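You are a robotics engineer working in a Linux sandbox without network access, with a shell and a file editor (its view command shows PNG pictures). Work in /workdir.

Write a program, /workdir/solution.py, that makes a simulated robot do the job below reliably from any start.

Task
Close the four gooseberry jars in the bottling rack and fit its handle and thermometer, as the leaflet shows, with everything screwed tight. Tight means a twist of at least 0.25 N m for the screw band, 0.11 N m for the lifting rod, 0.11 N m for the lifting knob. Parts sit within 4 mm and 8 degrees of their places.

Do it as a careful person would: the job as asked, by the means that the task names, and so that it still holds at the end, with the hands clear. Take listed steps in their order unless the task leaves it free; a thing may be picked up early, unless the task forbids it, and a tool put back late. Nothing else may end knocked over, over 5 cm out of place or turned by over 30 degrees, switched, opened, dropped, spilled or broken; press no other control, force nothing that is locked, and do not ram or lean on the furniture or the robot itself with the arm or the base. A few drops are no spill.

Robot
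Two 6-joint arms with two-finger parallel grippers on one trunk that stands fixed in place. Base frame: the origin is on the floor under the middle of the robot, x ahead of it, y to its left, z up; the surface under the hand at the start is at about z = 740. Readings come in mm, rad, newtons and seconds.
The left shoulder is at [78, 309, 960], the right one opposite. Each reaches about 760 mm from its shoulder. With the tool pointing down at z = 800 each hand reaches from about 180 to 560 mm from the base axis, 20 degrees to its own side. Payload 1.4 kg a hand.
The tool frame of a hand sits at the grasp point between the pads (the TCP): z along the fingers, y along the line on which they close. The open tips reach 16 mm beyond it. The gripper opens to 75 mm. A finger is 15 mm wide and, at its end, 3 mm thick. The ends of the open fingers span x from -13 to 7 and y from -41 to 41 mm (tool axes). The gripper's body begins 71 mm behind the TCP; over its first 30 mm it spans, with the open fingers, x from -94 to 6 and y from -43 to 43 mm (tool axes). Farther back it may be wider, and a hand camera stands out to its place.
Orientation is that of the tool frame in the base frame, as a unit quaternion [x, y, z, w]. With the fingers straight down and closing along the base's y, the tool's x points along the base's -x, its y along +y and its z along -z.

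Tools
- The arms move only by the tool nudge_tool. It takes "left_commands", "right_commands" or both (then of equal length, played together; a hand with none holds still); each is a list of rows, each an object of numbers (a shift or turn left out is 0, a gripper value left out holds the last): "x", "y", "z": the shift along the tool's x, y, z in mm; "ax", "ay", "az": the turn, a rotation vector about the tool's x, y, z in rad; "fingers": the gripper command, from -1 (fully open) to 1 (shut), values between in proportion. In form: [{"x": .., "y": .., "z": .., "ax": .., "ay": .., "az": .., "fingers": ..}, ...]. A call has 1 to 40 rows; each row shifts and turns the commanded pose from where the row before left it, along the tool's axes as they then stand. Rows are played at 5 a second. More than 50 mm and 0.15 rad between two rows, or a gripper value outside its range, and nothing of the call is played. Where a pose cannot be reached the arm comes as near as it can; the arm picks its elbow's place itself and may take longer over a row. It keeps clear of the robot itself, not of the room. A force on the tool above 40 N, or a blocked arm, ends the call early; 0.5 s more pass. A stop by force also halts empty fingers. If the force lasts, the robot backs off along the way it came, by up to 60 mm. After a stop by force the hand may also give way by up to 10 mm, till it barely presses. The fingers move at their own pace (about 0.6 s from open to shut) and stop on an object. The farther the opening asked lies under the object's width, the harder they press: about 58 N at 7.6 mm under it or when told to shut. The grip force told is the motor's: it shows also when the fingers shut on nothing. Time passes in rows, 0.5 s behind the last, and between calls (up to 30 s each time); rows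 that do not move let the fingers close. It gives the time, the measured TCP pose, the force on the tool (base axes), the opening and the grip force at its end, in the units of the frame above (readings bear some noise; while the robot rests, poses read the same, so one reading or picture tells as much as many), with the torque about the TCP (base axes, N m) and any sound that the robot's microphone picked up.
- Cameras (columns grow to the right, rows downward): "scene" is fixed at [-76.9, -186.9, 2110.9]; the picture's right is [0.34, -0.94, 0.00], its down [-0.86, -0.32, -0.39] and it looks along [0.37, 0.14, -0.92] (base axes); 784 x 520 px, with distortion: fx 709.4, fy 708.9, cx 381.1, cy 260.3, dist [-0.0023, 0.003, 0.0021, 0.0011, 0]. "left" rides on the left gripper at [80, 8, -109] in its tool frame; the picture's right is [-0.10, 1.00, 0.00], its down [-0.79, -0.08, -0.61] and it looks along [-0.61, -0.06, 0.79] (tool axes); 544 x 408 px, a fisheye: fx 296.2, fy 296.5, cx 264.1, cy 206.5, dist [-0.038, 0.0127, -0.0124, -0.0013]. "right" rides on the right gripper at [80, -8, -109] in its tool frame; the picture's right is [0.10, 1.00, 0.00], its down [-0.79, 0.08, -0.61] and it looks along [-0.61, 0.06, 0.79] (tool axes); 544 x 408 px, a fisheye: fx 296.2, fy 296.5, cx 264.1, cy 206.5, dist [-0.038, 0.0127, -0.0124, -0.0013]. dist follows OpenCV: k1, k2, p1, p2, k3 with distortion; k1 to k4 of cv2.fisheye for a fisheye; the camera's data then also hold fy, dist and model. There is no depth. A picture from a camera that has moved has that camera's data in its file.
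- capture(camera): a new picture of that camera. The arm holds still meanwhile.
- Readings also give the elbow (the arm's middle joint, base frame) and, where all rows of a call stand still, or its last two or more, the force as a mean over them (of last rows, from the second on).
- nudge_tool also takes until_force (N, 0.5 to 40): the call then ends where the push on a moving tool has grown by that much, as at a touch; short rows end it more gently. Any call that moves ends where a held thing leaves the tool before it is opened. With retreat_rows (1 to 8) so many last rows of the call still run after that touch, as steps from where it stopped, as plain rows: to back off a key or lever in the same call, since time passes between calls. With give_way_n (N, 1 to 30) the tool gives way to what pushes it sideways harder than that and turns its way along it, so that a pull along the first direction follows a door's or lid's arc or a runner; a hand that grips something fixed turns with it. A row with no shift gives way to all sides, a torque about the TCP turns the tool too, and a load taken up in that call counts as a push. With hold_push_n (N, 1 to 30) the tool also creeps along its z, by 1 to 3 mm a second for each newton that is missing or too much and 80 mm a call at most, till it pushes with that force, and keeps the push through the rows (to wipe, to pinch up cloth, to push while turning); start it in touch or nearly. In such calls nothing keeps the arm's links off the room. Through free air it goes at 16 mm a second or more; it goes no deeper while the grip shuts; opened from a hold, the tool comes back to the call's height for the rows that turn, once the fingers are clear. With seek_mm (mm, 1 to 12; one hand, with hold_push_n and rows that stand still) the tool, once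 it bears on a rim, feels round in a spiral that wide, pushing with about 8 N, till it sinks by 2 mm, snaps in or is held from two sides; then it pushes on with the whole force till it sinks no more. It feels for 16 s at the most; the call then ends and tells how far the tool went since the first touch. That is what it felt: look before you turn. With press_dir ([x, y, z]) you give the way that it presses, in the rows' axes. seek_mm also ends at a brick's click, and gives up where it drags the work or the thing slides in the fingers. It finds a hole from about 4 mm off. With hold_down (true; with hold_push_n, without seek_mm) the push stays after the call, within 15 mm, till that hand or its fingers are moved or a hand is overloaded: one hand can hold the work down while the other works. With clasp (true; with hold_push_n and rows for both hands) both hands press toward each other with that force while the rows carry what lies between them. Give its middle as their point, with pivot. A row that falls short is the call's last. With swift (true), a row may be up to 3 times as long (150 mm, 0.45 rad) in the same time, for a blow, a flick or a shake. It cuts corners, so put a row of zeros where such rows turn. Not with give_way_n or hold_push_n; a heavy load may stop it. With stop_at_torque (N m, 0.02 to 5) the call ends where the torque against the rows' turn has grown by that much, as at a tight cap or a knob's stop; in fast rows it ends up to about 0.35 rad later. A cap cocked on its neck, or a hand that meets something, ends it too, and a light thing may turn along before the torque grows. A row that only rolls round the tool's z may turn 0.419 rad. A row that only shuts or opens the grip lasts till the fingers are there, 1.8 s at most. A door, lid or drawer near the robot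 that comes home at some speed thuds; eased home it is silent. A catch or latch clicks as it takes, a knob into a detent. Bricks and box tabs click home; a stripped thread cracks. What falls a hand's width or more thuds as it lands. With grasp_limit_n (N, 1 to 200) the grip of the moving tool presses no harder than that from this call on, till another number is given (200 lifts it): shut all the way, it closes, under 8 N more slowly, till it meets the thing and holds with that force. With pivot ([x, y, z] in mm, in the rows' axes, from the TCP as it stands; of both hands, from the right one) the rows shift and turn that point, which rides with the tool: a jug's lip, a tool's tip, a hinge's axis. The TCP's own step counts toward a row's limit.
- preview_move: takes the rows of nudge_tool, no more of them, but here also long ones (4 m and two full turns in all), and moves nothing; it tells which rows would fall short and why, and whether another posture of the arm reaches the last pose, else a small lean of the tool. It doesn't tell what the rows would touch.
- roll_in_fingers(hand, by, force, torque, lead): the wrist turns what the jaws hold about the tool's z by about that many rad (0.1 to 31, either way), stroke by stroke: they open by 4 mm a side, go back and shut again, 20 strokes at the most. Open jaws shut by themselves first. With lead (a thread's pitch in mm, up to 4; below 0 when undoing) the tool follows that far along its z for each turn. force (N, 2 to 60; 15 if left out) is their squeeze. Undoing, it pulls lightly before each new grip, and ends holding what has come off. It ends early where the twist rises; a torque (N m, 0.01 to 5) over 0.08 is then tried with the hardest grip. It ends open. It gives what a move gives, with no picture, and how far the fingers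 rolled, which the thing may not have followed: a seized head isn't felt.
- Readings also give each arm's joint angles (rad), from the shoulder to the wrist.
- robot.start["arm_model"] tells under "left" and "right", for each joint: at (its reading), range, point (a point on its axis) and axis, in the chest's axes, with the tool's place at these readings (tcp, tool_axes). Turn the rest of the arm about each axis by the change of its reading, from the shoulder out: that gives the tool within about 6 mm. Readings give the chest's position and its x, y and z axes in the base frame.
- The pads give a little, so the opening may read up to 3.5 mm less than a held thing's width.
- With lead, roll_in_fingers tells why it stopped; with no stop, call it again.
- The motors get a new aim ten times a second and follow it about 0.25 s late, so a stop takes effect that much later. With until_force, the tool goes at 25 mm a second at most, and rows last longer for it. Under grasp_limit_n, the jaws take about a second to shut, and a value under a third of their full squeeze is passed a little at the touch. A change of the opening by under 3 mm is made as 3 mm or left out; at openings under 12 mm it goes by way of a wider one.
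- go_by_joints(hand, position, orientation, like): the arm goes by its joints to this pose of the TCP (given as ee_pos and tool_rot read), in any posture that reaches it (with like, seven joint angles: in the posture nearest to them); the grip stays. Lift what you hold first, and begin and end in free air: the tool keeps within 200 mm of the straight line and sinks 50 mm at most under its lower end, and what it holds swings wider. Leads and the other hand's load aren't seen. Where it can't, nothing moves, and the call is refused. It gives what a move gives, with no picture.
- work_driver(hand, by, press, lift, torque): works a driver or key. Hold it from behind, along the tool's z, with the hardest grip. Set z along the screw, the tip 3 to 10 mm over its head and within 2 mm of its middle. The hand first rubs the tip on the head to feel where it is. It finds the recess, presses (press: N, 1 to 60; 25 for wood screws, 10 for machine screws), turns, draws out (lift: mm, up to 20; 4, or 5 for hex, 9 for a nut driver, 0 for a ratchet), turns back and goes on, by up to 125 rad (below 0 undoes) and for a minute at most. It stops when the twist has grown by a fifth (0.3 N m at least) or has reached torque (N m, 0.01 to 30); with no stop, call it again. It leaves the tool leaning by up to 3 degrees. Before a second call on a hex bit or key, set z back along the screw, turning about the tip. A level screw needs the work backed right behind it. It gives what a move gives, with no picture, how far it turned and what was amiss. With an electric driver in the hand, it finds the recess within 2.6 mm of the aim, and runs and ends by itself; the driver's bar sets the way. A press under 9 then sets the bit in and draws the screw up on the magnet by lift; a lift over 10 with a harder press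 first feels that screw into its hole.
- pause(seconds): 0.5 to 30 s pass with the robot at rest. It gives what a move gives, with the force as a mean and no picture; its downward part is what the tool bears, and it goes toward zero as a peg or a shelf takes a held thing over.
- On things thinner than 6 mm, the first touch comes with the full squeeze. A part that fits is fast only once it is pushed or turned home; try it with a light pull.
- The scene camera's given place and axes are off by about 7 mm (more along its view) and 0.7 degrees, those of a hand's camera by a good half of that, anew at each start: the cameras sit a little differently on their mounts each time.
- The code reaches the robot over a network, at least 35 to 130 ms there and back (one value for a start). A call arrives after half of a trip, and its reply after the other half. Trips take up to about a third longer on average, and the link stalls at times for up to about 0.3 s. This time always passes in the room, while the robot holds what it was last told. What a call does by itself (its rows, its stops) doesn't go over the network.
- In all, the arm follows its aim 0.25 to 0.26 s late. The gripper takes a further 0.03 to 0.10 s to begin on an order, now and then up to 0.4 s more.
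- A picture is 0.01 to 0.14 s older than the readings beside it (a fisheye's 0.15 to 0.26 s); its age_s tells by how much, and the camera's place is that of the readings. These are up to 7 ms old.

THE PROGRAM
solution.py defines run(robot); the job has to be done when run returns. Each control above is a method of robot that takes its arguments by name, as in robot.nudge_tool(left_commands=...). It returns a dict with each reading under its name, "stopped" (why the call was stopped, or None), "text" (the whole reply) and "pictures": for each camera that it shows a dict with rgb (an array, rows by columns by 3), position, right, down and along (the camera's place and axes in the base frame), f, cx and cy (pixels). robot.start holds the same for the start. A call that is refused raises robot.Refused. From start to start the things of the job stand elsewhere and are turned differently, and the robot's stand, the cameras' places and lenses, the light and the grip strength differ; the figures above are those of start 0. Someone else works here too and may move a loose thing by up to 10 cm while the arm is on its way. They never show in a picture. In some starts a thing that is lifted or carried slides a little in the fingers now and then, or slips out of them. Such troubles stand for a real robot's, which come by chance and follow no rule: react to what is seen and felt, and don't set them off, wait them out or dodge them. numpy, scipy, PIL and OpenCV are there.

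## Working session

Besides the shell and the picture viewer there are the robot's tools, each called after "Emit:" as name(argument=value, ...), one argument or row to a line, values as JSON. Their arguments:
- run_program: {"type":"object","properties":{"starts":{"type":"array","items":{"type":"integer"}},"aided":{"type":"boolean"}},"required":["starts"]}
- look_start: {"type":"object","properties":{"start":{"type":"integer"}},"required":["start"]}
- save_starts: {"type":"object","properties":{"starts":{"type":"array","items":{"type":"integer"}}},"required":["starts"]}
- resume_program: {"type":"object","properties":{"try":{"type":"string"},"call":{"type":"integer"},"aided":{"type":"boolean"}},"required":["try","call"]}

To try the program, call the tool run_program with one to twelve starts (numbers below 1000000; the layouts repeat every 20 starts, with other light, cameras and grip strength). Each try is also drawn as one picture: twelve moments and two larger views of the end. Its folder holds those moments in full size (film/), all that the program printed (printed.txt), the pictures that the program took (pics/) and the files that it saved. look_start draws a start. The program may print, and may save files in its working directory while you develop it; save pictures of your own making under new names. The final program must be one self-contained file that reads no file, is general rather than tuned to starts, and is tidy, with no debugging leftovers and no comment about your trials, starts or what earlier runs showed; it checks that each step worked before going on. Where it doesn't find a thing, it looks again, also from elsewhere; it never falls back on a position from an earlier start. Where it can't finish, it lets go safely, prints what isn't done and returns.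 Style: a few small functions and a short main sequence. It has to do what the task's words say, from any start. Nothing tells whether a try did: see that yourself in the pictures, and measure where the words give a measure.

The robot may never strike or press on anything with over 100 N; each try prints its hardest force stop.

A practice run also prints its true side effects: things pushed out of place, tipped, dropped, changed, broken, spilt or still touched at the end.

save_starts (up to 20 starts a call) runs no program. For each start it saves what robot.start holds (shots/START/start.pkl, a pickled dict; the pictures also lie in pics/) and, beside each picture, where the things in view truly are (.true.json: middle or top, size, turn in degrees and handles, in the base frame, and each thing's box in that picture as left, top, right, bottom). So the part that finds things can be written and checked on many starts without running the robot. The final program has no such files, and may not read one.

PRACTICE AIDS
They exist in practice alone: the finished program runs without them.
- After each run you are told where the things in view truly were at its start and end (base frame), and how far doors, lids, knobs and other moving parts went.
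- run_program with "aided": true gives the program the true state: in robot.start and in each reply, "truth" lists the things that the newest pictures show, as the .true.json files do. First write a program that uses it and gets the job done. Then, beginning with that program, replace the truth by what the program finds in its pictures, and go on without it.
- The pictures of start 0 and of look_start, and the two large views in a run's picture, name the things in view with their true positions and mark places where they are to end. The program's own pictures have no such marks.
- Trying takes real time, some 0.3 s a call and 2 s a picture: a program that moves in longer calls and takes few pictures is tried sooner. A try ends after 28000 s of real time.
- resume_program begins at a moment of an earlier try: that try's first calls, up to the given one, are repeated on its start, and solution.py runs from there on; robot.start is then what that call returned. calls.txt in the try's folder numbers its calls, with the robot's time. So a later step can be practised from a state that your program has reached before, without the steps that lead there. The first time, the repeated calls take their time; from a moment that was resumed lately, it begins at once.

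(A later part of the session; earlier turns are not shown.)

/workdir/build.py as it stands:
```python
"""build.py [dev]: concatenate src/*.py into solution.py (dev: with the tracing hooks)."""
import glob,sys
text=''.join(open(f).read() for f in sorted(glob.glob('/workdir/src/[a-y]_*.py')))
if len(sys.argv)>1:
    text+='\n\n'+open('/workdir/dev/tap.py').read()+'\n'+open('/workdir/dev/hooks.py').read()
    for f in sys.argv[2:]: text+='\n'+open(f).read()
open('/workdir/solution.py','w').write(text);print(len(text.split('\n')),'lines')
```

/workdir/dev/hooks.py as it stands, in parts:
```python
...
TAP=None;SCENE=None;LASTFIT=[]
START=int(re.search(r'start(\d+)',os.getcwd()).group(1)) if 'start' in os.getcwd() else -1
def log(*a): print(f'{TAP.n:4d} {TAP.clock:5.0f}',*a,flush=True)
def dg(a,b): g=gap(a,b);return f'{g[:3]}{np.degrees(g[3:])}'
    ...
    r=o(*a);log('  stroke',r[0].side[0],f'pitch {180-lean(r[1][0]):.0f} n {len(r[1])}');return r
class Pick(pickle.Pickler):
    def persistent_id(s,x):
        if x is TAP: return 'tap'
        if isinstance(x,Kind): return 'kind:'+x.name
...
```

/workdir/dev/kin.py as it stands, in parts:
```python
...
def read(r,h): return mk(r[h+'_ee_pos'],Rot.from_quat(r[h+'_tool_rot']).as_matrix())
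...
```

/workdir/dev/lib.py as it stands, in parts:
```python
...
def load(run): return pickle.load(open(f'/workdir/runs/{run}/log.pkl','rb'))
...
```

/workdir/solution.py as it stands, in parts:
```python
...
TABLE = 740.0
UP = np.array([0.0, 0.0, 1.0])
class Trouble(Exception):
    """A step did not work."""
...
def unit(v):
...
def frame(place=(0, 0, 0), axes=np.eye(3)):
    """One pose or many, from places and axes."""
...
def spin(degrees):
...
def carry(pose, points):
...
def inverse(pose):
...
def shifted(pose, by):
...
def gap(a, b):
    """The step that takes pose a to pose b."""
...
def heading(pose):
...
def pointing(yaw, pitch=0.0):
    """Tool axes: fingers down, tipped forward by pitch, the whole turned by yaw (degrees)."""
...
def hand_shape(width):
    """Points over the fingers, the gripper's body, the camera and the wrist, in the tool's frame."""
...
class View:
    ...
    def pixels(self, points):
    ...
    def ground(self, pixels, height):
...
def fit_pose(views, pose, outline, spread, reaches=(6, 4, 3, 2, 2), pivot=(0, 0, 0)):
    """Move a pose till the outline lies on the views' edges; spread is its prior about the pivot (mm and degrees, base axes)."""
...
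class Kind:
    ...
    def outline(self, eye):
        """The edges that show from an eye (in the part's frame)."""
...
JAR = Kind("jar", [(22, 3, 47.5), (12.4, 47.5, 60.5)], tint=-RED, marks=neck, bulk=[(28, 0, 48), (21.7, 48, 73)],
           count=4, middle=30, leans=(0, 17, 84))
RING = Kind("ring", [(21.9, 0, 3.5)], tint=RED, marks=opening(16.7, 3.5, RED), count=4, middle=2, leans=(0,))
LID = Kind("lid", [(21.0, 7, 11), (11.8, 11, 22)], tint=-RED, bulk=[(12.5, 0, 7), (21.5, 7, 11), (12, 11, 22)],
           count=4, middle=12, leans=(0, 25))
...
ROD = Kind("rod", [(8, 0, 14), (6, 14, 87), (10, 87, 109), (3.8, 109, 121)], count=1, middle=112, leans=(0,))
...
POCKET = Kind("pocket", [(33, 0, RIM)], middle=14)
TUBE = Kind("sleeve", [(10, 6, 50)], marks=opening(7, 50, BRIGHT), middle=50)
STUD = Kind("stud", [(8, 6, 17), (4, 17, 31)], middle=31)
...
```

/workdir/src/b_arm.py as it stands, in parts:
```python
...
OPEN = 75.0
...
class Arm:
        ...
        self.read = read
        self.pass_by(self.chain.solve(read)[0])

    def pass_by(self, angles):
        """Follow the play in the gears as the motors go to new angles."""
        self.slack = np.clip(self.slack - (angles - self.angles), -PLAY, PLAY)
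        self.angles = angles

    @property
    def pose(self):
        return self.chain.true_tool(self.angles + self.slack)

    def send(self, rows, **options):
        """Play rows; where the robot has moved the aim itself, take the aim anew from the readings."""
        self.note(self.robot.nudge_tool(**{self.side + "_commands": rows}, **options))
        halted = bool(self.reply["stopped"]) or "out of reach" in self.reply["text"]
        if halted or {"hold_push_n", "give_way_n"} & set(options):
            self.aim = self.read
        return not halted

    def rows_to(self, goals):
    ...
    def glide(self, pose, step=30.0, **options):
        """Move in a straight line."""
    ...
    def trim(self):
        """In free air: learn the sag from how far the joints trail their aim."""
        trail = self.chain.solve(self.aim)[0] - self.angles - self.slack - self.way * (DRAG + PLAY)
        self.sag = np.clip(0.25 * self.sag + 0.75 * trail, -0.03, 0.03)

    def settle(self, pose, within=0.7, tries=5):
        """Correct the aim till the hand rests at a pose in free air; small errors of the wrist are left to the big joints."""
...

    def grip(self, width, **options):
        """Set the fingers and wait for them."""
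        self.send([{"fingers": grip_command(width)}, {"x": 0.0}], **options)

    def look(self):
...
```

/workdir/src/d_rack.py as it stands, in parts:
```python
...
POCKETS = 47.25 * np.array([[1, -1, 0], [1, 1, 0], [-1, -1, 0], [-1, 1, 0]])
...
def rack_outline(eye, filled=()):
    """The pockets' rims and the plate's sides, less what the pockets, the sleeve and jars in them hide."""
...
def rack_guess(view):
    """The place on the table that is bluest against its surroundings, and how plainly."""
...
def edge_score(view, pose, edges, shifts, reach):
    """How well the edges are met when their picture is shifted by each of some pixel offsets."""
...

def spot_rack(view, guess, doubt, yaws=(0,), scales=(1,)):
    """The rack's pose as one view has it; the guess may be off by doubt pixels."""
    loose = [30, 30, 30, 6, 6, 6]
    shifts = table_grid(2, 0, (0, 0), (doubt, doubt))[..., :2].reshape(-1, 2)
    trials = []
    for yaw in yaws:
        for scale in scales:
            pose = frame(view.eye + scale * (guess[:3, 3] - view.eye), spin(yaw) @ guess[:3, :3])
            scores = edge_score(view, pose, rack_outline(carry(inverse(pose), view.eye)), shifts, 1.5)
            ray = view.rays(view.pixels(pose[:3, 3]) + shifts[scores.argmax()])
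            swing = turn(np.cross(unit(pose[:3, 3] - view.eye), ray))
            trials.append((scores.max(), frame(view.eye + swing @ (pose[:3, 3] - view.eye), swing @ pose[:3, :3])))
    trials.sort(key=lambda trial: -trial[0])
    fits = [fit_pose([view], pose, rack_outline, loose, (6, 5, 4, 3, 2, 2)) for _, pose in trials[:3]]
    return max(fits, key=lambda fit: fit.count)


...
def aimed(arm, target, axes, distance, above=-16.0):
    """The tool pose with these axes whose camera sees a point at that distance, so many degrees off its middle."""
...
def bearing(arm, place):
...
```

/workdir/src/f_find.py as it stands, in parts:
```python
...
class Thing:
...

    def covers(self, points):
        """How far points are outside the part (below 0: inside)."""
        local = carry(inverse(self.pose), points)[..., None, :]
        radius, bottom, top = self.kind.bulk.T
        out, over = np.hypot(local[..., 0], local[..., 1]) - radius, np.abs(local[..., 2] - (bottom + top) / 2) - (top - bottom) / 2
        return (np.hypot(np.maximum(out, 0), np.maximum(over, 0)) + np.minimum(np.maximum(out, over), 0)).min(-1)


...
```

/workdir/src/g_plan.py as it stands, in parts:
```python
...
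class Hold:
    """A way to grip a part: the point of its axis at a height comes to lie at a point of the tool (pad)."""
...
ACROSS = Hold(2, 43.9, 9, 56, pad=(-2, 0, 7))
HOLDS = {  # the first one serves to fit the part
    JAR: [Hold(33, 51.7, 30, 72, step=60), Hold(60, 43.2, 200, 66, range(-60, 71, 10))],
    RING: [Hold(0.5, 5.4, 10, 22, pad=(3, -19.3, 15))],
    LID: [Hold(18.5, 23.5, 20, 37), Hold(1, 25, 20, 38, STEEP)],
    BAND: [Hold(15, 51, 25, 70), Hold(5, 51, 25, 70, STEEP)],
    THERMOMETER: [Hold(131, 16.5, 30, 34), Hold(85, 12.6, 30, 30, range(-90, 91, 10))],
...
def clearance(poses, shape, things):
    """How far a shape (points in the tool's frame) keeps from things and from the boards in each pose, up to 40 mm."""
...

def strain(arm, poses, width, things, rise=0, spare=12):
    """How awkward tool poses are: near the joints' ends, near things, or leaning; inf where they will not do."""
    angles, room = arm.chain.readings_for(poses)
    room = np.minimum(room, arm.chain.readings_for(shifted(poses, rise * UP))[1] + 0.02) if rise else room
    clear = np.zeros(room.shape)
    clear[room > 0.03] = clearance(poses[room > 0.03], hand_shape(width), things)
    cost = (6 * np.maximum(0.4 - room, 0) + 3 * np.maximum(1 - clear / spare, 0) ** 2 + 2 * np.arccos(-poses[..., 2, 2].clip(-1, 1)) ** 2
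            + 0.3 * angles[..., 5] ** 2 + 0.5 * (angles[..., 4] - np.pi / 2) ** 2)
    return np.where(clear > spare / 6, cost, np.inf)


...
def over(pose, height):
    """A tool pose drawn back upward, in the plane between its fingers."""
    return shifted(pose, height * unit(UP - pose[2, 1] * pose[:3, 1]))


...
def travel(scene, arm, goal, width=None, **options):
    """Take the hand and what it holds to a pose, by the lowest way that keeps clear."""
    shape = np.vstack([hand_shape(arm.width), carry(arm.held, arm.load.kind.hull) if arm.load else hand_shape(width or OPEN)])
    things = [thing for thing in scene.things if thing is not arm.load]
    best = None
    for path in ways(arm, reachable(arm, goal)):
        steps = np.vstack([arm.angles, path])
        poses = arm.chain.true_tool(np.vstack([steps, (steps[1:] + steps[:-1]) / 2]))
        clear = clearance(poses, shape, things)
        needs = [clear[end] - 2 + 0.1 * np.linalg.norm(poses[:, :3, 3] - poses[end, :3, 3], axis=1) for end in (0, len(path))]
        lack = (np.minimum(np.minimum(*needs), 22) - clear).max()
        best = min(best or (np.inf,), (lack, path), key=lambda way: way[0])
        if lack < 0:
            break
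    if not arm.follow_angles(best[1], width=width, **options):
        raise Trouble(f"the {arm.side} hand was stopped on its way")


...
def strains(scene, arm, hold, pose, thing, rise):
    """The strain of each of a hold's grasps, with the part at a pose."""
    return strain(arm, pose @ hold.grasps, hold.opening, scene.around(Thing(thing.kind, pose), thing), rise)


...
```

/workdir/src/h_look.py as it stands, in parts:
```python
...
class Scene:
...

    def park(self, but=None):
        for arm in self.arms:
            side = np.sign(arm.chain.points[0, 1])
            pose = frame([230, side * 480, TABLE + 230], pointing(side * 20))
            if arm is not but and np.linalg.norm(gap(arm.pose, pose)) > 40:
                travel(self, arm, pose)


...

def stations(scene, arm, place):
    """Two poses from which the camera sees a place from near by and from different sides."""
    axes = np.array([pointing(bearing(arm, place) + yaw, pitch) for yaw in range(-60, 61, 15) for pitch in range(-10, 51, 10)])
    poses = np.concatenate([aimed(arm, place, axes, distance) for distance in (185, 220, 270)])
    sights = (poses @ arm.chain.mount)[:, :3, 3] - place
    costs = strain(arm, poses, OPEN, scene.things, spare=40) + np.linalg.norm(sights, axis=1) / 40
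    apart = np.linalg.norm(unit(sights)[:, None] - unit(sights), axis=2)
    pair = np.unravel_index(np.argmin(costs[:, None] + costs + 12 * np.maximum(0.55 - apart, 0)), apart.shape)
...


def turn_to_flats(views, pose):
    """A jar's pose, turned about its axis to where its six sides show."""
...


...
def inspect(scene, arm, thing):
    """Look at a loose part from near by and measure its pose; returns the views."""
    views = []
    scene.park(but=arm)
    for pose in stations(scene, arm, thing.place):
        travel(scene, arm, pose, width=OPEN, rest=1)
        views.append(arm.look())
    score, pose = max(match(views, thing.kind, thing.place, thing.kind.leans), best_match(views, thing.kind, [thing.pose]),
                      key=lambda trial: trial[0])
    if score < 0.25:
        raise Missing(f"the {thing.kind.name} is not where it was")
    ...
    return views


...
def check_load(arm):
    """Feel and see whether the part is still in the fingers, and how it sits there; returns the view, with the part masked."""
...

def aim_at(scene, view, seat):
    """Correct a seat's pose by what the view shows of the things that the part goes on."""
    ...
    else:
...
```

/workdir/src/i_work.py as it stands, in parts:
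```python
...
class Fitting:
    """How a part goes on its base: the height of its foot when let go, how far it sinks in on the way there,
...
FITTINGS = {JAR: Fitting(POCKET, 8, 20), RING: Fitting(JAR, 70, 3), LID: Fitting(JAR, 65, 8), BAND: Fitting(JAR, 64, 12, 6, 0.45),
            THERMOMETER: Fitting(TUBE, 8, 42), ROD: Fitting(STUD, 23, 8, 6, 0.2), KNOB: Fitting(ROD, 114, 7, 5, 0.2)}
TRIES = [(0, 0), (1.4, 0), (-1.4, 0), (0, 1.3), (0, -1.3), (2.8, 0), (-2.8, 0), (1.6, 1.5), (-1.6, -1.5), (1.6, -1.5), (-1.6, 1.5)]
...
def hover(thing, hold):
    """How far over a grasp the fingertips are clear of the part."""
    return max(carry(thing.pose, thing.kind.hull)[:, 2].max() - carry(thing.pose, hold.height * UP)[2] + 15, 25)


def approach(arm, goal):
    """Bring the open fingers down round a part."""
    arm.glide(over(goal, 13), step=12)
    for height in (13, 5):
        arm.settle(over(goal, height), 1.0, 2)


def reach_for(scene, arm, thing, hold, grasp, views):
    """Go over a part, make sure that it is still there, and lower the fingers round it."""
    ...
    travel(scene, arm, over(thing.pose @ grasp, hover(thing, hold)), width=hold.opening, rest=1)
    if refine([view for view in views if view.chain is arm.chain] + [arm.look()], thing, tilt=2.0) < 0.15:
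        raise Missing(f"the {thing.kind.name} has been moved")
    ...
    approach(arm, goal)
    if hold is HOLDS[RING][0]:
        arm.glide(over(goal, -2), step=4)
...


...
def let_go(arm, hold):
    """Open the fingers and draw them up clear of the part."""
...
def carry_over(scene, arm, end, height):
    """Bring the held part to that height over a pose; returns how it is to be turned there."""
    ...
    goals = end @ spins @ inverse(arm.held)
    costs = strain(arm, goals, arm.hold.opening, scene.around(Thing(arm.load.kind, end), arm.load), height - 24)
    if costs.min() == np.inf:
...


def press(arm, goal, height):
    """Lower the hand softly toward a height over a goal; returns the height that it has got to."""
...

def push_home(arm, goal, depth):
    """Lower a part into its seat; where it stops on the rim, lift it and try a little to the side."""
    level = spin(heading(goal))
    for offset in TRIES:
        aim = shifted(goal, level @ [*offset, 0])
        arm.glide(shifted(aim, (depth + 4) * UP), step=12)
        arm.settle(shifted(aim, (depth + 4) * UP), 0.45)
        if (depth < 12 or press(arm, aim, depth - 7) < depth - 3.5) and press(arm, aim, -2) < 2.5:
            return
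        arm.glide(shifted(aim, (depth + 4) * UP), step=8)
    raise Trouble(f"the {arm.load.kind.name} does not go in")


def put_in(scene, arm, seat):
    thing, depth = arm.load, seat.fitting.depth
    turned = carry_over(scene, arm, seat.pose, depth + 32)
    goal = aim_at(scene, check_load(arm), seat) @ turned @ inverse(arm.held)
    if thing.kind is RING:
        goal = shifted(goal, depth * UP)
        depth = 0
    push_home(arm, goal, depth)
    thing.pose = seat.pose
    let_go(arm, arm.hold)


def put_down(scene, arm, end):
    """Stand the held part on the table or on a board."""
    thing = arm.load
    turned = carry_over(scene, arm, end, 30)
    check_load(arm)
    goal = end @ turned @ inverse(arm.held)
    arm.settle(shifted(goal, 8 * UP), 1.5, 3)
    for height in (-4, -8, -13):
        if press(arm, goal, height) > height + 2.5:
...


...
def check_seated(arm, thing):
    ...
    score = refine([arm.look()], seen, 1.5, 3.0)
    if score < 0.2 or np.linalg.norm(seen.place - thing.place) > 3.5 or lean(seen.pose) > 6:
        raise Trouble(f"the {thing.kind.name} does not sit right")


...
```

```bash
cd /workdir
python - <<'E'
def sub(p,*pairs):
    s=open('/workdir/'+p).read()
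    for a,b in zip(pairs[::2],pairs[1::2]):
        assert a in s,(p,a)
        s=s.replace(a,b)
    open('/workdir/'+p,'w').write(s)
open('/workdir/dev/sub.py','w').write('''def sub(p,*pairs):
    s=open('/workdir/'+p).read()
    for a,b in zip(pairs[::2],pairs[1::2]):
        assert a in s,(p,a)
        s=s.replace(a,b)
    open('/workdir/'+p,'w').write(s)
def cut(p,a,b,new):
    s=open('/workdir/'+p).read();i=s.index(a);j=s.index(b,i) if b else len(s)
    open('/workdir/'+p,'w').write(s[:i]+new+s[j:])
''')
import sys;sys.path.insert(0,'/workdir/dev')
from sub import *
sub('src/b_arm.py',"0.25 * self.sag + 0.75 * trail","(self.sag + trail) / 2",
'''    def grip(self''','''    def lower(self, poses):
        """Go through poses in free air and correct the aim at each: joints that are on the move follow best."""
        for pose in poses:
            self.trim()
            self.glide(pose, step=7, rest=1)
        self.trim()

    def shape(self, width=OPEN):
        """Points over the hand and what it holds."""
        return np.vstack([hand_shape(self.width), carry(self.held, self.load.kind.hull)]) if self.load else hand_shape(width)

    def grip(self''')
sub('src/d_rack.py','def spot_rack(view, guess, doubt, yaws=(0,), scales=(1,)):','def spot_rack(view, guess, doubt, yaws=(0,), scales=(1,), outline=rack_outline):',
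'edge_score(view, pose, rack_outline(carry','edge_score(view, pose, outline(carry','fit_pose([view], pose, rack_outline, loose','fit_pose([view], pose, outline, loose')
sub('src/g_plan.py','def strain(arm, poses, width, things,','def strain(arm, poses, shape, things,','clearance(poses[room > 0.03], hand_shape(width), things)','clearance(poses[room > 0.03], shape, things)',
'np.vstack([hand_shape(arm.width), carry(arm.held, arm.load.kind.hull) if arm.load else hand_shape(width or OPEN)])','np.vstack([hand_shape(arm.width), arm.shape(width or OPEN)])',
'pose @ hold.grasps, hold.opening,','pose @ hold.grasps, hand_shape(hold.opening),',
'''    """A tool pose drawn back upward, in the plane between its fingers."""
    return shifted(pose, height * unit(''','''    """A tool pose drawn back upward, in the plane between its fingers, by one height or by many."""
    return shifted(pose, np.multiply.outer(height, unit(''','pose[2, 1] * pose[:3, 1]))','pose[2, 1] * pose[:3, 1])))')
cut('src/h_look.py','def stations','def turn_to_flats','''def stations(scene, arm, place, distances=(185, 220, 270)):
    """Two poses from which the camera sees a place from near by and from different sides."""
    axes = np.array([pointing(bearing(arm, place) + yaw, pitch) for yaw in range(-60, 61, 15) for pitch in range(-10, 51, 10)])
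    poses = np.concatenate([aimed(arm, place, axes, distance) for distance in distances])
    sights = (poses @ arm.chain.mount)[:, :3, 3] - place
    things = [thing for thing in scene.things if thing is not arm.load]
    costs = strain(arm, poses, arm.shape(), things, spare=40) + np.linalg.norm(sights, axis=1) / 40
    apart = np.linalg.norm(unit(sights)[:, None] - unit(sights), axis=2)
    pair = np.unravel_index(np.argmin(costs[:, None] + costs + 12 * np.maximum(0.55 - apart, 0)), apart.shape)
    return sorted(poses[list(pair)], key=lambda pose: np.linalg.norm(gap(arm.pose, pose) * [1, 1, 1, 150, 150, 150]))


def look_closely(scene, arm, place, *distances):
    views = []
    scene.park(but=arm)
    for pose in stations(scene, arm, place, *distances):
        travel(scene, arm, pose, width=None if arm.load else OPEN, rest=1)
        views.append(check_load(arm) if arm.load else arm.look())
    return views


def find_rack(scene, arm):
    """Look for the rack, which may have been moved, and move all that is in it along."""
    views = look_closely(scene, arm, scene.rack[:3, 3], (300, 350, 400))
    fits = []
    for view in views:
        for guess in (scene.rack, frame(rack_guess(view)[1][:3, 3], scene.rack[:3, :3])):
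            pose = spot_rack(view, guess, 30, range(-30, 31, 6), outline=scene.rack_outline).pose
            level = frame(view.ground(view.pixels(pose[:3, 3]), TABLE), spin(heading(pose)))
            fits.append(fit_pose(views, level, scene.rack_outline, [8, 8, 0.3, 0.02, 0.02, 4], (8, 6, 4, 3, 2, 2)))
    best = max(fits, key=lambda fit: fit.count)
    if best.share < 0.5:
        raise Trouble("the rack is not to be seen")
    for thing in scene.things:
        if np.abs(carry(inverse(scene.rack), thing.place)[:2]).max() < 85 and thing is not arm.load:
            thing.pose = best.pose @ inverse(scene.rack) @ thing.pose
    scene.rack = best.pose


''')
cut('src/h_look.py','''    views = []
    scene.park(but=arm)
    for pose in stations(scene, arm, thing.place)''','    score, pose = max(','''    views = look_closely(scene, arm, thing.place)
''')
sub('src/h_look.py','if score < 0.25:','if score < 0.1:','''    def park(''','''    def rack_outline(self, eye):
        jars = [thing.place for thing in self.fixed if thing.kind is JAR]
        return rack_outline(eye, [np.argmin(np.linalg.norm(carry(self.rack, POCKETS) - jar, axis=1)) for jar in jars])

    def park(''')
cut('src/h_look.py','def aim_at',None,'''def rack_stands(scene, view):
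    """Whether a view shows the rack where it is thought to be."""
    fit = fit_pose([view], scene.rack, scene.rack_outline, [2, 2, 0.7, 0.1, 0.1, 0.5], (5, 4, 3, 2, 2))
    return fit.share > 0.55


def aim_at(scene, view, seat):
    """Correct a seat's pose by what the view shows of the things that the part goes on."""
    base = seat.base
    if base.kind in (POCKET, STUD, TUBE):
        fit = fit_pose([view], scene.rack, scene.rack_outline, [1.5, 1.5, 0.7, 0.1, 0.1, 0.3], (5, 4, 3, 2, 2))
        pose = fit.pose @ inverse(scene.rack) @ base.pose
    else:
        fit = fit_pose([view], base.pose, base.kind.outline, [1, 1, 0.4, 0.1, 0.1, 0.1], (5, 4, 3, 2, 2), base.kind.middle * UP)
        pose = fit.pose
    return shifted(seat.pose, pose[:3, 3] - base.pose[:3, 3]) if fit.share > 0.3 else seat.pose
''')
cut('src/i_work.py','def approach','def reach_for','''def approach(arm, goal):
    """Bring the open fingers down round a part."""
    arm.glide(over(goal, 19), step=12)
    arm.lower(over(goal, [12, 5.5, 0]))
    arm.settle(goal, 1.5, 3)


''')
sub('src/i_work.py','''    approach(arm, goal)
    if hold is HOLDS[RING][0]:
        arm.glide(over(goal, -2), step=4)
    else:
        arm.settle(goal, 0.8, 3)
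''','''    approach(arm, over(goal, 3) if hold is WALL else goal)
    if hold is WALL:
        arm.glide(over(goal, -2), step=4)
''','hold is HOLDS[RING][0]','hold is WALL','tilt=2.0) < 0.15','tilt=2.0) < -0.02','if score < 0.2 or','if score < 0 or',
'ROD: Fitting(STUD, 23, 8, 6, 0.2)','ROD: Fitting(STUD, 27, 6.3, 8, 0.2)','KNOB: Fitting(ROD, 114, 7, 5, 0.2)','KNOB: Fitting(ROD, 115, 6, 6, 0.2)',
'strain(arm, goals, arm.hold.opening,','strain(arm, goals, hand_shape(arm.hold.opening),','''    arm.settle(shifted(goal, 8 * UP), 1.5, 3)
''','''    arm.lower(shifted(goal, np.outer([18, 7], UP)))
''')
sub('src/g_plan.py','HOLDS = {','WALL = Hold(0.5, 5.4, 10, 22, pad=(3, -19.3, 15))\nHOLDS = {','RING: [Hold(0.5, 5.4, 10, 22, pad=(3, -19.3, 15))]','RING: [WALL]')
cut('src/i_work.py','def push_home','def put_down','''def push_home(arm, goal, depth):
    """Lower a part into its seat; where it stops on the rim, lift it and try a little to the side."""
    level = spin(heading(goal))
    for offset in TRIES:
        aim = shifted(goal, level @ [*offset, 0])
        arm.glide(shifted(aim, (depth + (17 if offset == TRIES[0] else 11)) * UP), step=12, rest=1)
        arm.lower(shifted(aim, np.outer(depth + np.array([10, 4] if offset == TRIES[0] else [4]), UP)))
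        if (depth < 12 or press(arm, aim, depth - 7) < depth - 3.5) and press(arm, aim, -2) < max(2.5, min(depth / 2, 4)):
            return
        arm.glide(shifted(arm.pose, (aim[2, 3] + depth + 5 - arm.pose[2, 3]) * UP), step=8)
    raise Trouble(f"the {arm.load.kind.name} does not go in")


def put_in(scene, arm, seat):
    thing, depth = arm.load, seat.fitting.depth
    height = max(depth + 32, max(other.top for other in scene.fixed if other.kind in (POCKET, JAR, LID)) + 12 - seat.pose[2, 3])
    turned, view = carry_over(scene, arm, seat.pose, height), check_load(arm)
    if not rack_stands(scene, view):
        find_rack(scene, arm)
        turned, view = carry_over(scene, arm, seat.pose, height), check_load(arm)
    goal = aim_at(scene, view, seat) @ turned @ inverse(arm.held)
    if thing.kind is RING:
        goal = shifted(goal, depth * UP)
        depth = 0
    push_home(arm, goal, depth)
    thing.pose = seat.pose
    let_go(arm, arm.hold)


''')
sub('src/i_work.py','max(carry(thing.pose, thing.kind.hull)[:, 2].max() - carry','max(thing.top - carry','arm.load), height - 24)','arm.load), FITTINGS[arm.load.kind].depth + 8)')
sub('src/f_find.py','''    def covers''','''    @property
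    def top(self):
        return carry(self.pose, self.kind.hull)[:, 2].max()

    def covers''')
sub('dev/hooks.py',"def log(*a): print(f'{TAP.n:4d} {TAP.clock:5.0f}',*a,flush=True)","""TRACE=open('trace.txt','w') if START>=0 else None
def log(*a): _print(f'{TAP.n:4d} {TAP.clock:5.0f}',*a,flush=True,file=TRACE)
import builtins;_print=builtins.print
def print(*a): log('>>>',*a)""","class Pick(","""@hook
def rack_stands_(o,s,v):
    r=o(s,v);f=LASTFIT[-1];log('  rack',dg(s.rack,f.pose),f'share {f.share:.2f} count {f.count:.0f}');return r
@hook
def find_rack_(o,s,arm):
    p=s.rack;o(s,arm);log('  RACK found',dg(p,s.rack),[round(f.share,2) for f in LASTFIT[-4:]])
class Pick(""")
E
cat > /tmp/cfg.py <<'E'
SKIP={4:('jar','ring','lid','band'),13:('jar','ring','lid','band'),9:('ring',)}
E
python build.py dev /tmp/cfg.py; python -c "import solution"
```

```text
1765 lines
```

Emit:
run_program(
  starts=[4,1,9,13,8],
  aided=true,
)

```text
start 4: the program ran to its end; ended at 777 s after 394 calls; force stops 0; side effects: none; picture: runs/038_start4/film.png
truly, at the start (base frame, mm): bottling rack middle [410.0, 50.0, 765.0], turned -90.0 degrees; gooseberry jar middle [439.0, -321.0, 776.0], turned -50.0 degrees; rubber ring middle [285.0, 235.0, 764.0], turned -90.0 degrees; glass lid middle [255.0, 94.0, 751.0], turned 39.0 degrees; gooseberry jar middle [616.0, -123.0, 776.0], turned -180.0 degrees; rubber ring middle [360.0, 235.0, 764.0], turned -90.0 degrees; glass lid middle [360.0, 310.0, 761.0], turned -90.0 degrees; gooseberry jar middle [316.0, -339.0, 776.0], turned -113.0 degrees; rubber ring middle [435.0, 235.0, 764.0], turned -90.0 degrees; glass lid middle [435.0, 310.0, 761.0], turned -90.0 degrees; gooseberry jar middle [552.0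, 40.0, 776.0], turned -106.0 degrees; rubber ring middle [510.0, 235.0, 764.0], turned -90.0 degrees; glass lid middle [546.0, 456.0, 751.0], turned 119.0 degrees; bottling thermometer middle [510.0, 385.0, 821.0], turned -90.0 degrees; screw band middle [263.0, -27.0, 750.0], turned -57.0 degrees; screw band middle [355.0, -251.0, 760.0], turned -83.0 degrees
truly, at the end (base frame, mm): bottling rack middle [410.0, 50.0, 765.0], turned -90.0 degrees; gooseberry jar middle [439.0, -321.0, 776.0], turned -50.0 degrees; rubber ring middle [285.0, 235.0, 764.0], turned -90.0 degrees; glass lid middle [255.0, 94.0, 751.0], turned 39.0 degrees; gooseberry jar middle [616.0, -123.0, 776.0], turned -180.0 degrees; rubber ring middle [360.0, 235.0, 764.0], turned -90.0 degrees; glass lid middle [360.0, 310.0, 761.0], turned -90.0 degrees; gooseberry jar middle [316.0, -339.0, 776.0], turned -113.0 degrees; rubber ring middle [435.0, 235.0, 764.0], turned -90.0 degrees; glass lid middle [435.0, 310.0, 761.0], turned -90.0 degrees; gooseberry jar middle [552.0, 40.0, 776.0], turned -106.0 degrees; rubber ring middle [510.0, 235.0, 764.0], turned -90.0 degrees; glass lid middle [546.0, 456.0, 751.0], turned 119.0 degrees; bottling thermometer middle [486.0, 51.0, 819.0], turned -135.0 degrees; screw band middle [264.0, -22.0, 750.0], turned -56.0 degrees; screw band middle [354.0, -251.0, 760.0], turned -83.0 degrees

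start 1: the program crashed; ended at 1538 s after 1130 calls; force stops 0; side effects: none; picture: runs/038_start1/film.png
truly, at the start (base frame, mm): bottling rack middle [434.0, -58.0, 765.0], turned -98.0 degrees; gooseberry jar middle [262.0, -171.0, 782.0], turned -166.0 degrees; rubber ring middle [285.0, 135.0, 764.0], turned -90.0 degrees; glass lid middle [318.0, 343.0, 752.0], turned 130.0 degrees; gooseberry jar middle [353.0, -240.0, 786.0], turned -104.0 degrees; rubber ring middle [360.0, 135.0, 764.0], turned -90.0 degrees; glass lid middle [360.0, 210.0, 761.0], turned -90.0 degrees; gooseberry jar middle [433.0, -239.0, 786.0], turned -70.0 degrees; rubber ring middle [435.0, 135.0, 764.0], turned -90.0 degrees; glass lid middle [435.0, 210.0, 761.0], turned -90.0 degrees; gooseberry jar middle [599.0, -204.0, 776.0], turned -85.0 degrees; rubber ring middle [510.0, 135.0, 764.0], turned -90.0 degrees; glass lid middle [568.0, 129.0, 752.0], turned 2.0 degrees; bottling thermometer middle [510.0, 285.0, 821.0], turned -90.0 degrees; screw band middle [244.0, -272.0, 760.0], turned -175.0 degrees; screw band middle [353.0, -336.0, 760.0], turned -90.0 degrees
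truly, at the end (base frame, mm): bottling rack middle [434.0, -58.0, 765.0], turned -98.0 degrees; gooseberry jar middle [487.0, -17.0, 784.0], turned 84.0 degrees; rubber ring middle [285.0, 135.0, 764.0], turned -90.0 degrees; glass lid middle [318.0, 343.0, 752.0], turned 130.0 degrees; gooseberry jar middle [381.0, -99.0, 784.0], turned -97.0 degrees; rubber ring middle [359.0, 135.0, 764.0], turned -88.0 degrees; glass lid middle [360.0, 210.0, 761.0], turned -90.0 degrees; gooseberry jar middle [475.0, -111.0, 784.0], turned -37.0 degrees; rubber ring middle [435.0, 135.0, 764.0], turned -90.0 degrees; glass lid middle [435.0, 210.0, 761.0], turned -90.0 degrees; gooseberry jar middle [394.0, -6.0, 784.0], turned -38.0 degrees; rubber ring middle [510.0, 134.0, 764.0], turned -90.0 degrees; glass lid middle [568.0, 129.0, 752.0], turned 2.0 degrees; bottling thermometer middle [510.0, 285.0, 821.0], turned -90.0 degrees; screw band middle [244.0, -272.0, 760.0], turned -175.0 degrees; screw band middle [353.0, -336.0, 760.0], turned -90.0 degrees
Traceback (most recent call last):
  File "solution.py", line 1668, in <lambda>
    name=f.__name__.rstrip('_');orig=globals()[name];globals()[name]=lambda *a,**k:f(orig,*a,**k)
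                                                                                   ~^^^^^^^^^^^^^
  File "solution.py", line 1762, in run_
    TAP=Tap(robot);o(TAP);log('end cpu',round(time.process_time()))
                   ~^^^^^
  File "solution.py", line 1625, in run
    install(scene, Seat(kind, base))
    ~~~~~~~^^^^^^^^^^^^^^^^^^^^^^^^^
  File "solution.py", line 1668, in <lambda>
    name=f.__name__.rstrip('_');orig=globals()[name];globals()[name]=lambda *a,**k:f(orig,*a,**k)
                                                                                   ~^^^^^^^^^^^^^
  File "solution.py", line 1754, in install_
    try: o(s,seat)
         ~^^^^^^^^
  File "solution.py", line 1604, in install
    if bring(scene, thing, seat):
       ~~~~~^^^^^^^^^^^^^^^^^^^^
  File "solution.py", line 1551, in bring
    leg = landing_leg(scene, thing) if on_puck(scene, thing) else direct_leg(scene, thing, thing.pose, seat)
          ~~~~~~~~~~~^^^^^^^^^^^^^^
  File "solution.py", line 1467, in landing_leg
    end = frame(spots[costs.argmin()], ring.pose[:3, :3])
                      ~~~~~~~~~~~~^^
ValueError: attempt to get argmin of an empty sequence

start 9: the program ran to its end; ended at 1505 s after 855 calls; force stops 0; side effects: none; picture: runs/038_start9/film.png
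truly, at the start (base frame, mm): bottling rack middle [440.0, 59.0, 765.0], turned -103.0 degrees; gooseberry jar middle [494.0, -106.0, 786.0], turned 134.0 degrees; rubber ring middle [335.0, 235.0, 764.0], turned -90.0 degrees; glass lid middle [313.0, 443.0, 755.0], turned -100.0 degrees; gooseberry jar middle [605.0, -59.0, 776.0], turned -102.0 degrees; rubber ring middle [410.0, 235.0, 764.0], turned -90.0 degrees; glass lid middle [410.0, 310.0, 761.0], turned -90.0 degrees; gooseberry jar middle [624.0, -149.0, 782.0], turned -136.0 degrees; rubber ring middle [485.0, 235.0, 764.0], turned -90.0 degrees; glass lid middle [485.0, 310.0, 761.0], turned -90.0 degrees; gooseberry jar middle [499.0, -314.0, 780.0], turned 121.0 degrees; rubber ring middle [560.0, 235.0, 764.0], turned -90.0 degrees; glass lid middle [544.0, 481.0, 751.0], turned 104.0 degrees; bottling thermometer middle [560.0, 385.0, 821.0], turned -90.0 degrees; screw band middle [315.0, -247.0, 760.0], turned 148.0 degrees; screw band middle [410.0, -233.0, 760.0], turned -90.0 degrees
truly, at the end (base frame, mm): bottling rack middle [440.0, 59.0, 765.0], turned -103.0 degrees; gooseberry jar middle [496.0, 96.0, 784.0], turned 136.0 degrees; rubber ring middle [335.0, 235.0, 764.0], turned -90.0 degrees; glass lid middle [313.0, 443.0, 755.0], turned -101.0 degrees; gooseberry jar middle [295.0, -324.0, 776.0], turned -95.0 degrees; rubber ring middle [410.0, 235.0, 764.0], turned -90.0 degrees; glass lid middle [383.0, 24.0, 824.0], turned -140.0 degrees; gooseberry jar middle [383.0, 24.0, 784.0], turned -107.0 degrees; rubber ring middle [485.0, 235.0, 764.0], turned -90.0 degrees; glass lid middle [473.0, 4.0, 824.0], turned -109.0 degrees; gooseberry jar middle [474.0, 3.0, 784.0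], turned -162.0 degrees; rubber ring middle [560.0, 235.0, 764.0], turned -90.0 degrees; glass lid middle [496.0, 96.0, 824.0], turned 53.0 degrees; bottling thermometer middle [514.0, 43.0, 819.0], turned -129.0 degrees; screw band middle [383.0, 24.0, 816.0], turned -72.0 degrees; screw band middle [496.0, 96.0, 816.0], turned 52.0 degrees

start 13: the program ran to its end; ended at 999 s after 562 calls; force stops 0; side effects: none; picture: runs/038_start13/film.png
truly, at the start (base frame, mm): bottling rack middle [458.0, -62.0, 765.0], turned -90.0 degrees; gooseberry jar middle [375.0, -257.0, 786.0], turned -99.0 degrees; rubber ring middle [335.0, 135.0, 764.0], turned -90.0 degrees; glass lid middle [281.0, 301.0, 752.0], turned -100.0 degrees; gooseberry jar middle [584.0, -226.0, 786.0], turned -9.0 degrees; rubber ring middle [410.0, 135.0, 764.0], turned -90.0 degrees; glass lid middle [410.0, 210.0, 761.0], turned -90.0 degrees; gooseberry jar middle [604.0, -128.0, 776.0], turned 164.0 degrees; rubber ring middle [485.0, 135.0, 764.0], turned -90.0 degrees; glass lid middle [485.0, 210.0, 761.0], turned -90.0 degrees; gooseberry jar middle [299.0, -162.0, 776.0], turned 87.0 degrees; rubber ring middle [560.0, 135.0, 764.0], turned -90.0 degrees; glass lid middle [500.0, 377.0, 751.0], turned -165.0 degrees; bottling thermometer middle [560.0, 285.0, 821.0], turned -90.0 degrees; screw band middle [386.0, -421.0, 750.0], turned 176.0 degrees; screw band middle [410.0, -333.0, 760.0], turned -90.0 degrees
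truly, at the end (base frame, mm): bottling rack middle [457.0, -62.0, 765.0], turned -90.0 degrees; gooseberry jar middle [375.0, -257.0, 786.0], turned -99.0 degrees; glass lid middle [281.0, 301.0, 752.0], turned -100.0 degrees; gooseberry jar middle [584.0, -226.0, 786.0], turned -9.0 degrees; rubber ring middle [410.0, 135.0, 764.0], turned -90.0 degrees; glass lid middle [410.0, 210.0, 761.0], turned -90.0 degrees; gooseberry jar middle [604.0, -128.0, 776.0], turned 164.0 degrees; rubber ring middle [485.0, 135.0, 764.0], turned -90.0 degrees; glass lid middle [485.0, 210.0, 761.0], turned -90.0 degrees; gooseberry jar middle [299.0, -162.0, 776.0], turned 87.0 degrees; rubber ring middle [560.0, 135.0, 764.0], turned -90.0 degrees; glass lid middle [500.0, 377.0, 751.0], turned -165.0 degrees; bottling thermometer middle [611.0, -83.0, 752.0], turned -70.0 degrees; screw band middle [386.0, -421.0, 750.0], turned 176.0 degrees; screw band middle [410.0, -333.0, 760.0], turned -90.0 degrees; screw band middle [490.0, -333.0, 760.0], turned -90.0 degrees

start 8: the program ran to its end; ended at 2227 s after 1469 calls; force stops 1, the hardest at 40 N; side effects: br knob is still touched; picture: runs/038_start8/film.png
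truly, at the start (base frame, mm): bottling rack middle [432.0, -98.0, 765.0], turned -89.0 degrees; gooseberry jar middle [384.0, -282.0, 786.0], turned -96.0 degrees; rubber ring middle [285.0, 85.0, 764.0], turned -90.0 degrees; glass lid middle [453.0, 244.0, 761.0], turned 148.0 degrees; gooseberry jar middle [468.0, -476.0, 776.0], turned 79.0 degrees; rubber ring middle [360.0, 85.0, 764.0], turned -90.0 degrees; glass lid middle [360.0, 160.0, 761.0], turned -90.0 degrees; gooseberry jar middle [274.0, -167.0, 776.0], turned 7.0 degrees; rubber ring middle [435.0, 85.0, 764.0], turned -90.0 degrees; glass lid middle [435.0, 160.0, 761.0], turned -90.0 degrees; gooseberry jar middle [586.0, -275.0, 781.0], turned -118.0 degrees; rubber ring middle [510.0, 85.0, 764.0], turned -90.0 degrees; glass lid middle [441.0, 316.0, 751.0], turned 85.0 degrees; bottling thermometer middle [510.0, 235.0, 821.0], turned -90.0 degrees; screw band middle [294.0, -461.0, 750.0], turned 43.0 degrees; screw band middle [360.0, -381.0, 760.0], turned -90.0 degrees
truly, at the end (base frame, mm): bottling rack middle [432.0, -98.0, 765.0], turned -89.0 degrees; gooseberry jar middle [480.0, -145.0, 784.0], turned -31.0 degrees; rubber ring middle [480.0, -146.0, 820.0], turned -167.0 degrees; glass lid middle [453.0, 245.0, 761.0], turned 149.0 degrees; gooseberry jar middle [386.0, -147.0, 784.0], turned 90.0 degrees; rubber ring middle [360.0, 87.0, 764.0], turned -87.0 degrees; glass lid middle [386.0, -53.0, 824.0], turned -103.0 degrees; gooseberry jar middle [478.0, -51.0, 784.0], turned 30.0 degrees; rubber ring middle [435.0, 87.0, 764.0], turned -88.0 degrees; glass lid middle [477.0, -51.0, 824.0], turned -113.0 degrees; gooseberry jar middle [385.0, -53.0, 784.0], turned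 -30.0 degrees; rubber ring middle [385.0, -148.0, 820.0], turned 53.0 degrees; glass lid middle [385.0, -148.0, 824.0], turned 32.0 degrees; bottling thermometer middle [532.0, -125.0, 766.0], turned -159.0 degrees; screw band middle [385.0, -53.0, 816.0], turned -139.0 degrees; screw band middle [386.0, -147.0, 817.0], turned 118.0 degrees
```

```bash
cd /workdir; ls; wc -l src/*.py dev/*.py; ls runs | tail -20
```

```text
build.py
dev
pics
runs
shots
solution.py
src
start0
    93 src/a_geo.py
   248 src/b_arm.py
    69 src/c_hand.py
   164 src/c_view.py
   193 src/d_rack.py
    83 src/e_parts.py
   168 src/f_find.py
   133 src/g_plan.py
   176 src/h_look.py
   240 src/i_work.py
    62 src/j_job.py
    17 dev/caldata.py
    37 dev/cam.py
    41 dev/data.py
    18 dev/datascript.py
    16 dev/det.py
    45 dev/errfit.py
   115 dev/exp.py
    24 dev/fric.py
     4 dev/hand.py
   107 dev/hooks.py
    49 dev/kin.py
    84 dev/lib.py
    20 dev/mont.py
    29 dev/plan0.py
    82 dev/rackfit.py
    25 dev/rig.py
    72 dev/sfm.py
     9 dev/sub.py
    23 dev/tap.py
  2446 total
034_start12
034_start13
034_start14
034_start15
034_start16
034_start17
034_start18
034_start19
035_start1
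035_start4
035_start9
036_start25
036_start4
037_start25
037_start4
038_start1
038_start13
038_start4
038_start8
038_start9
```

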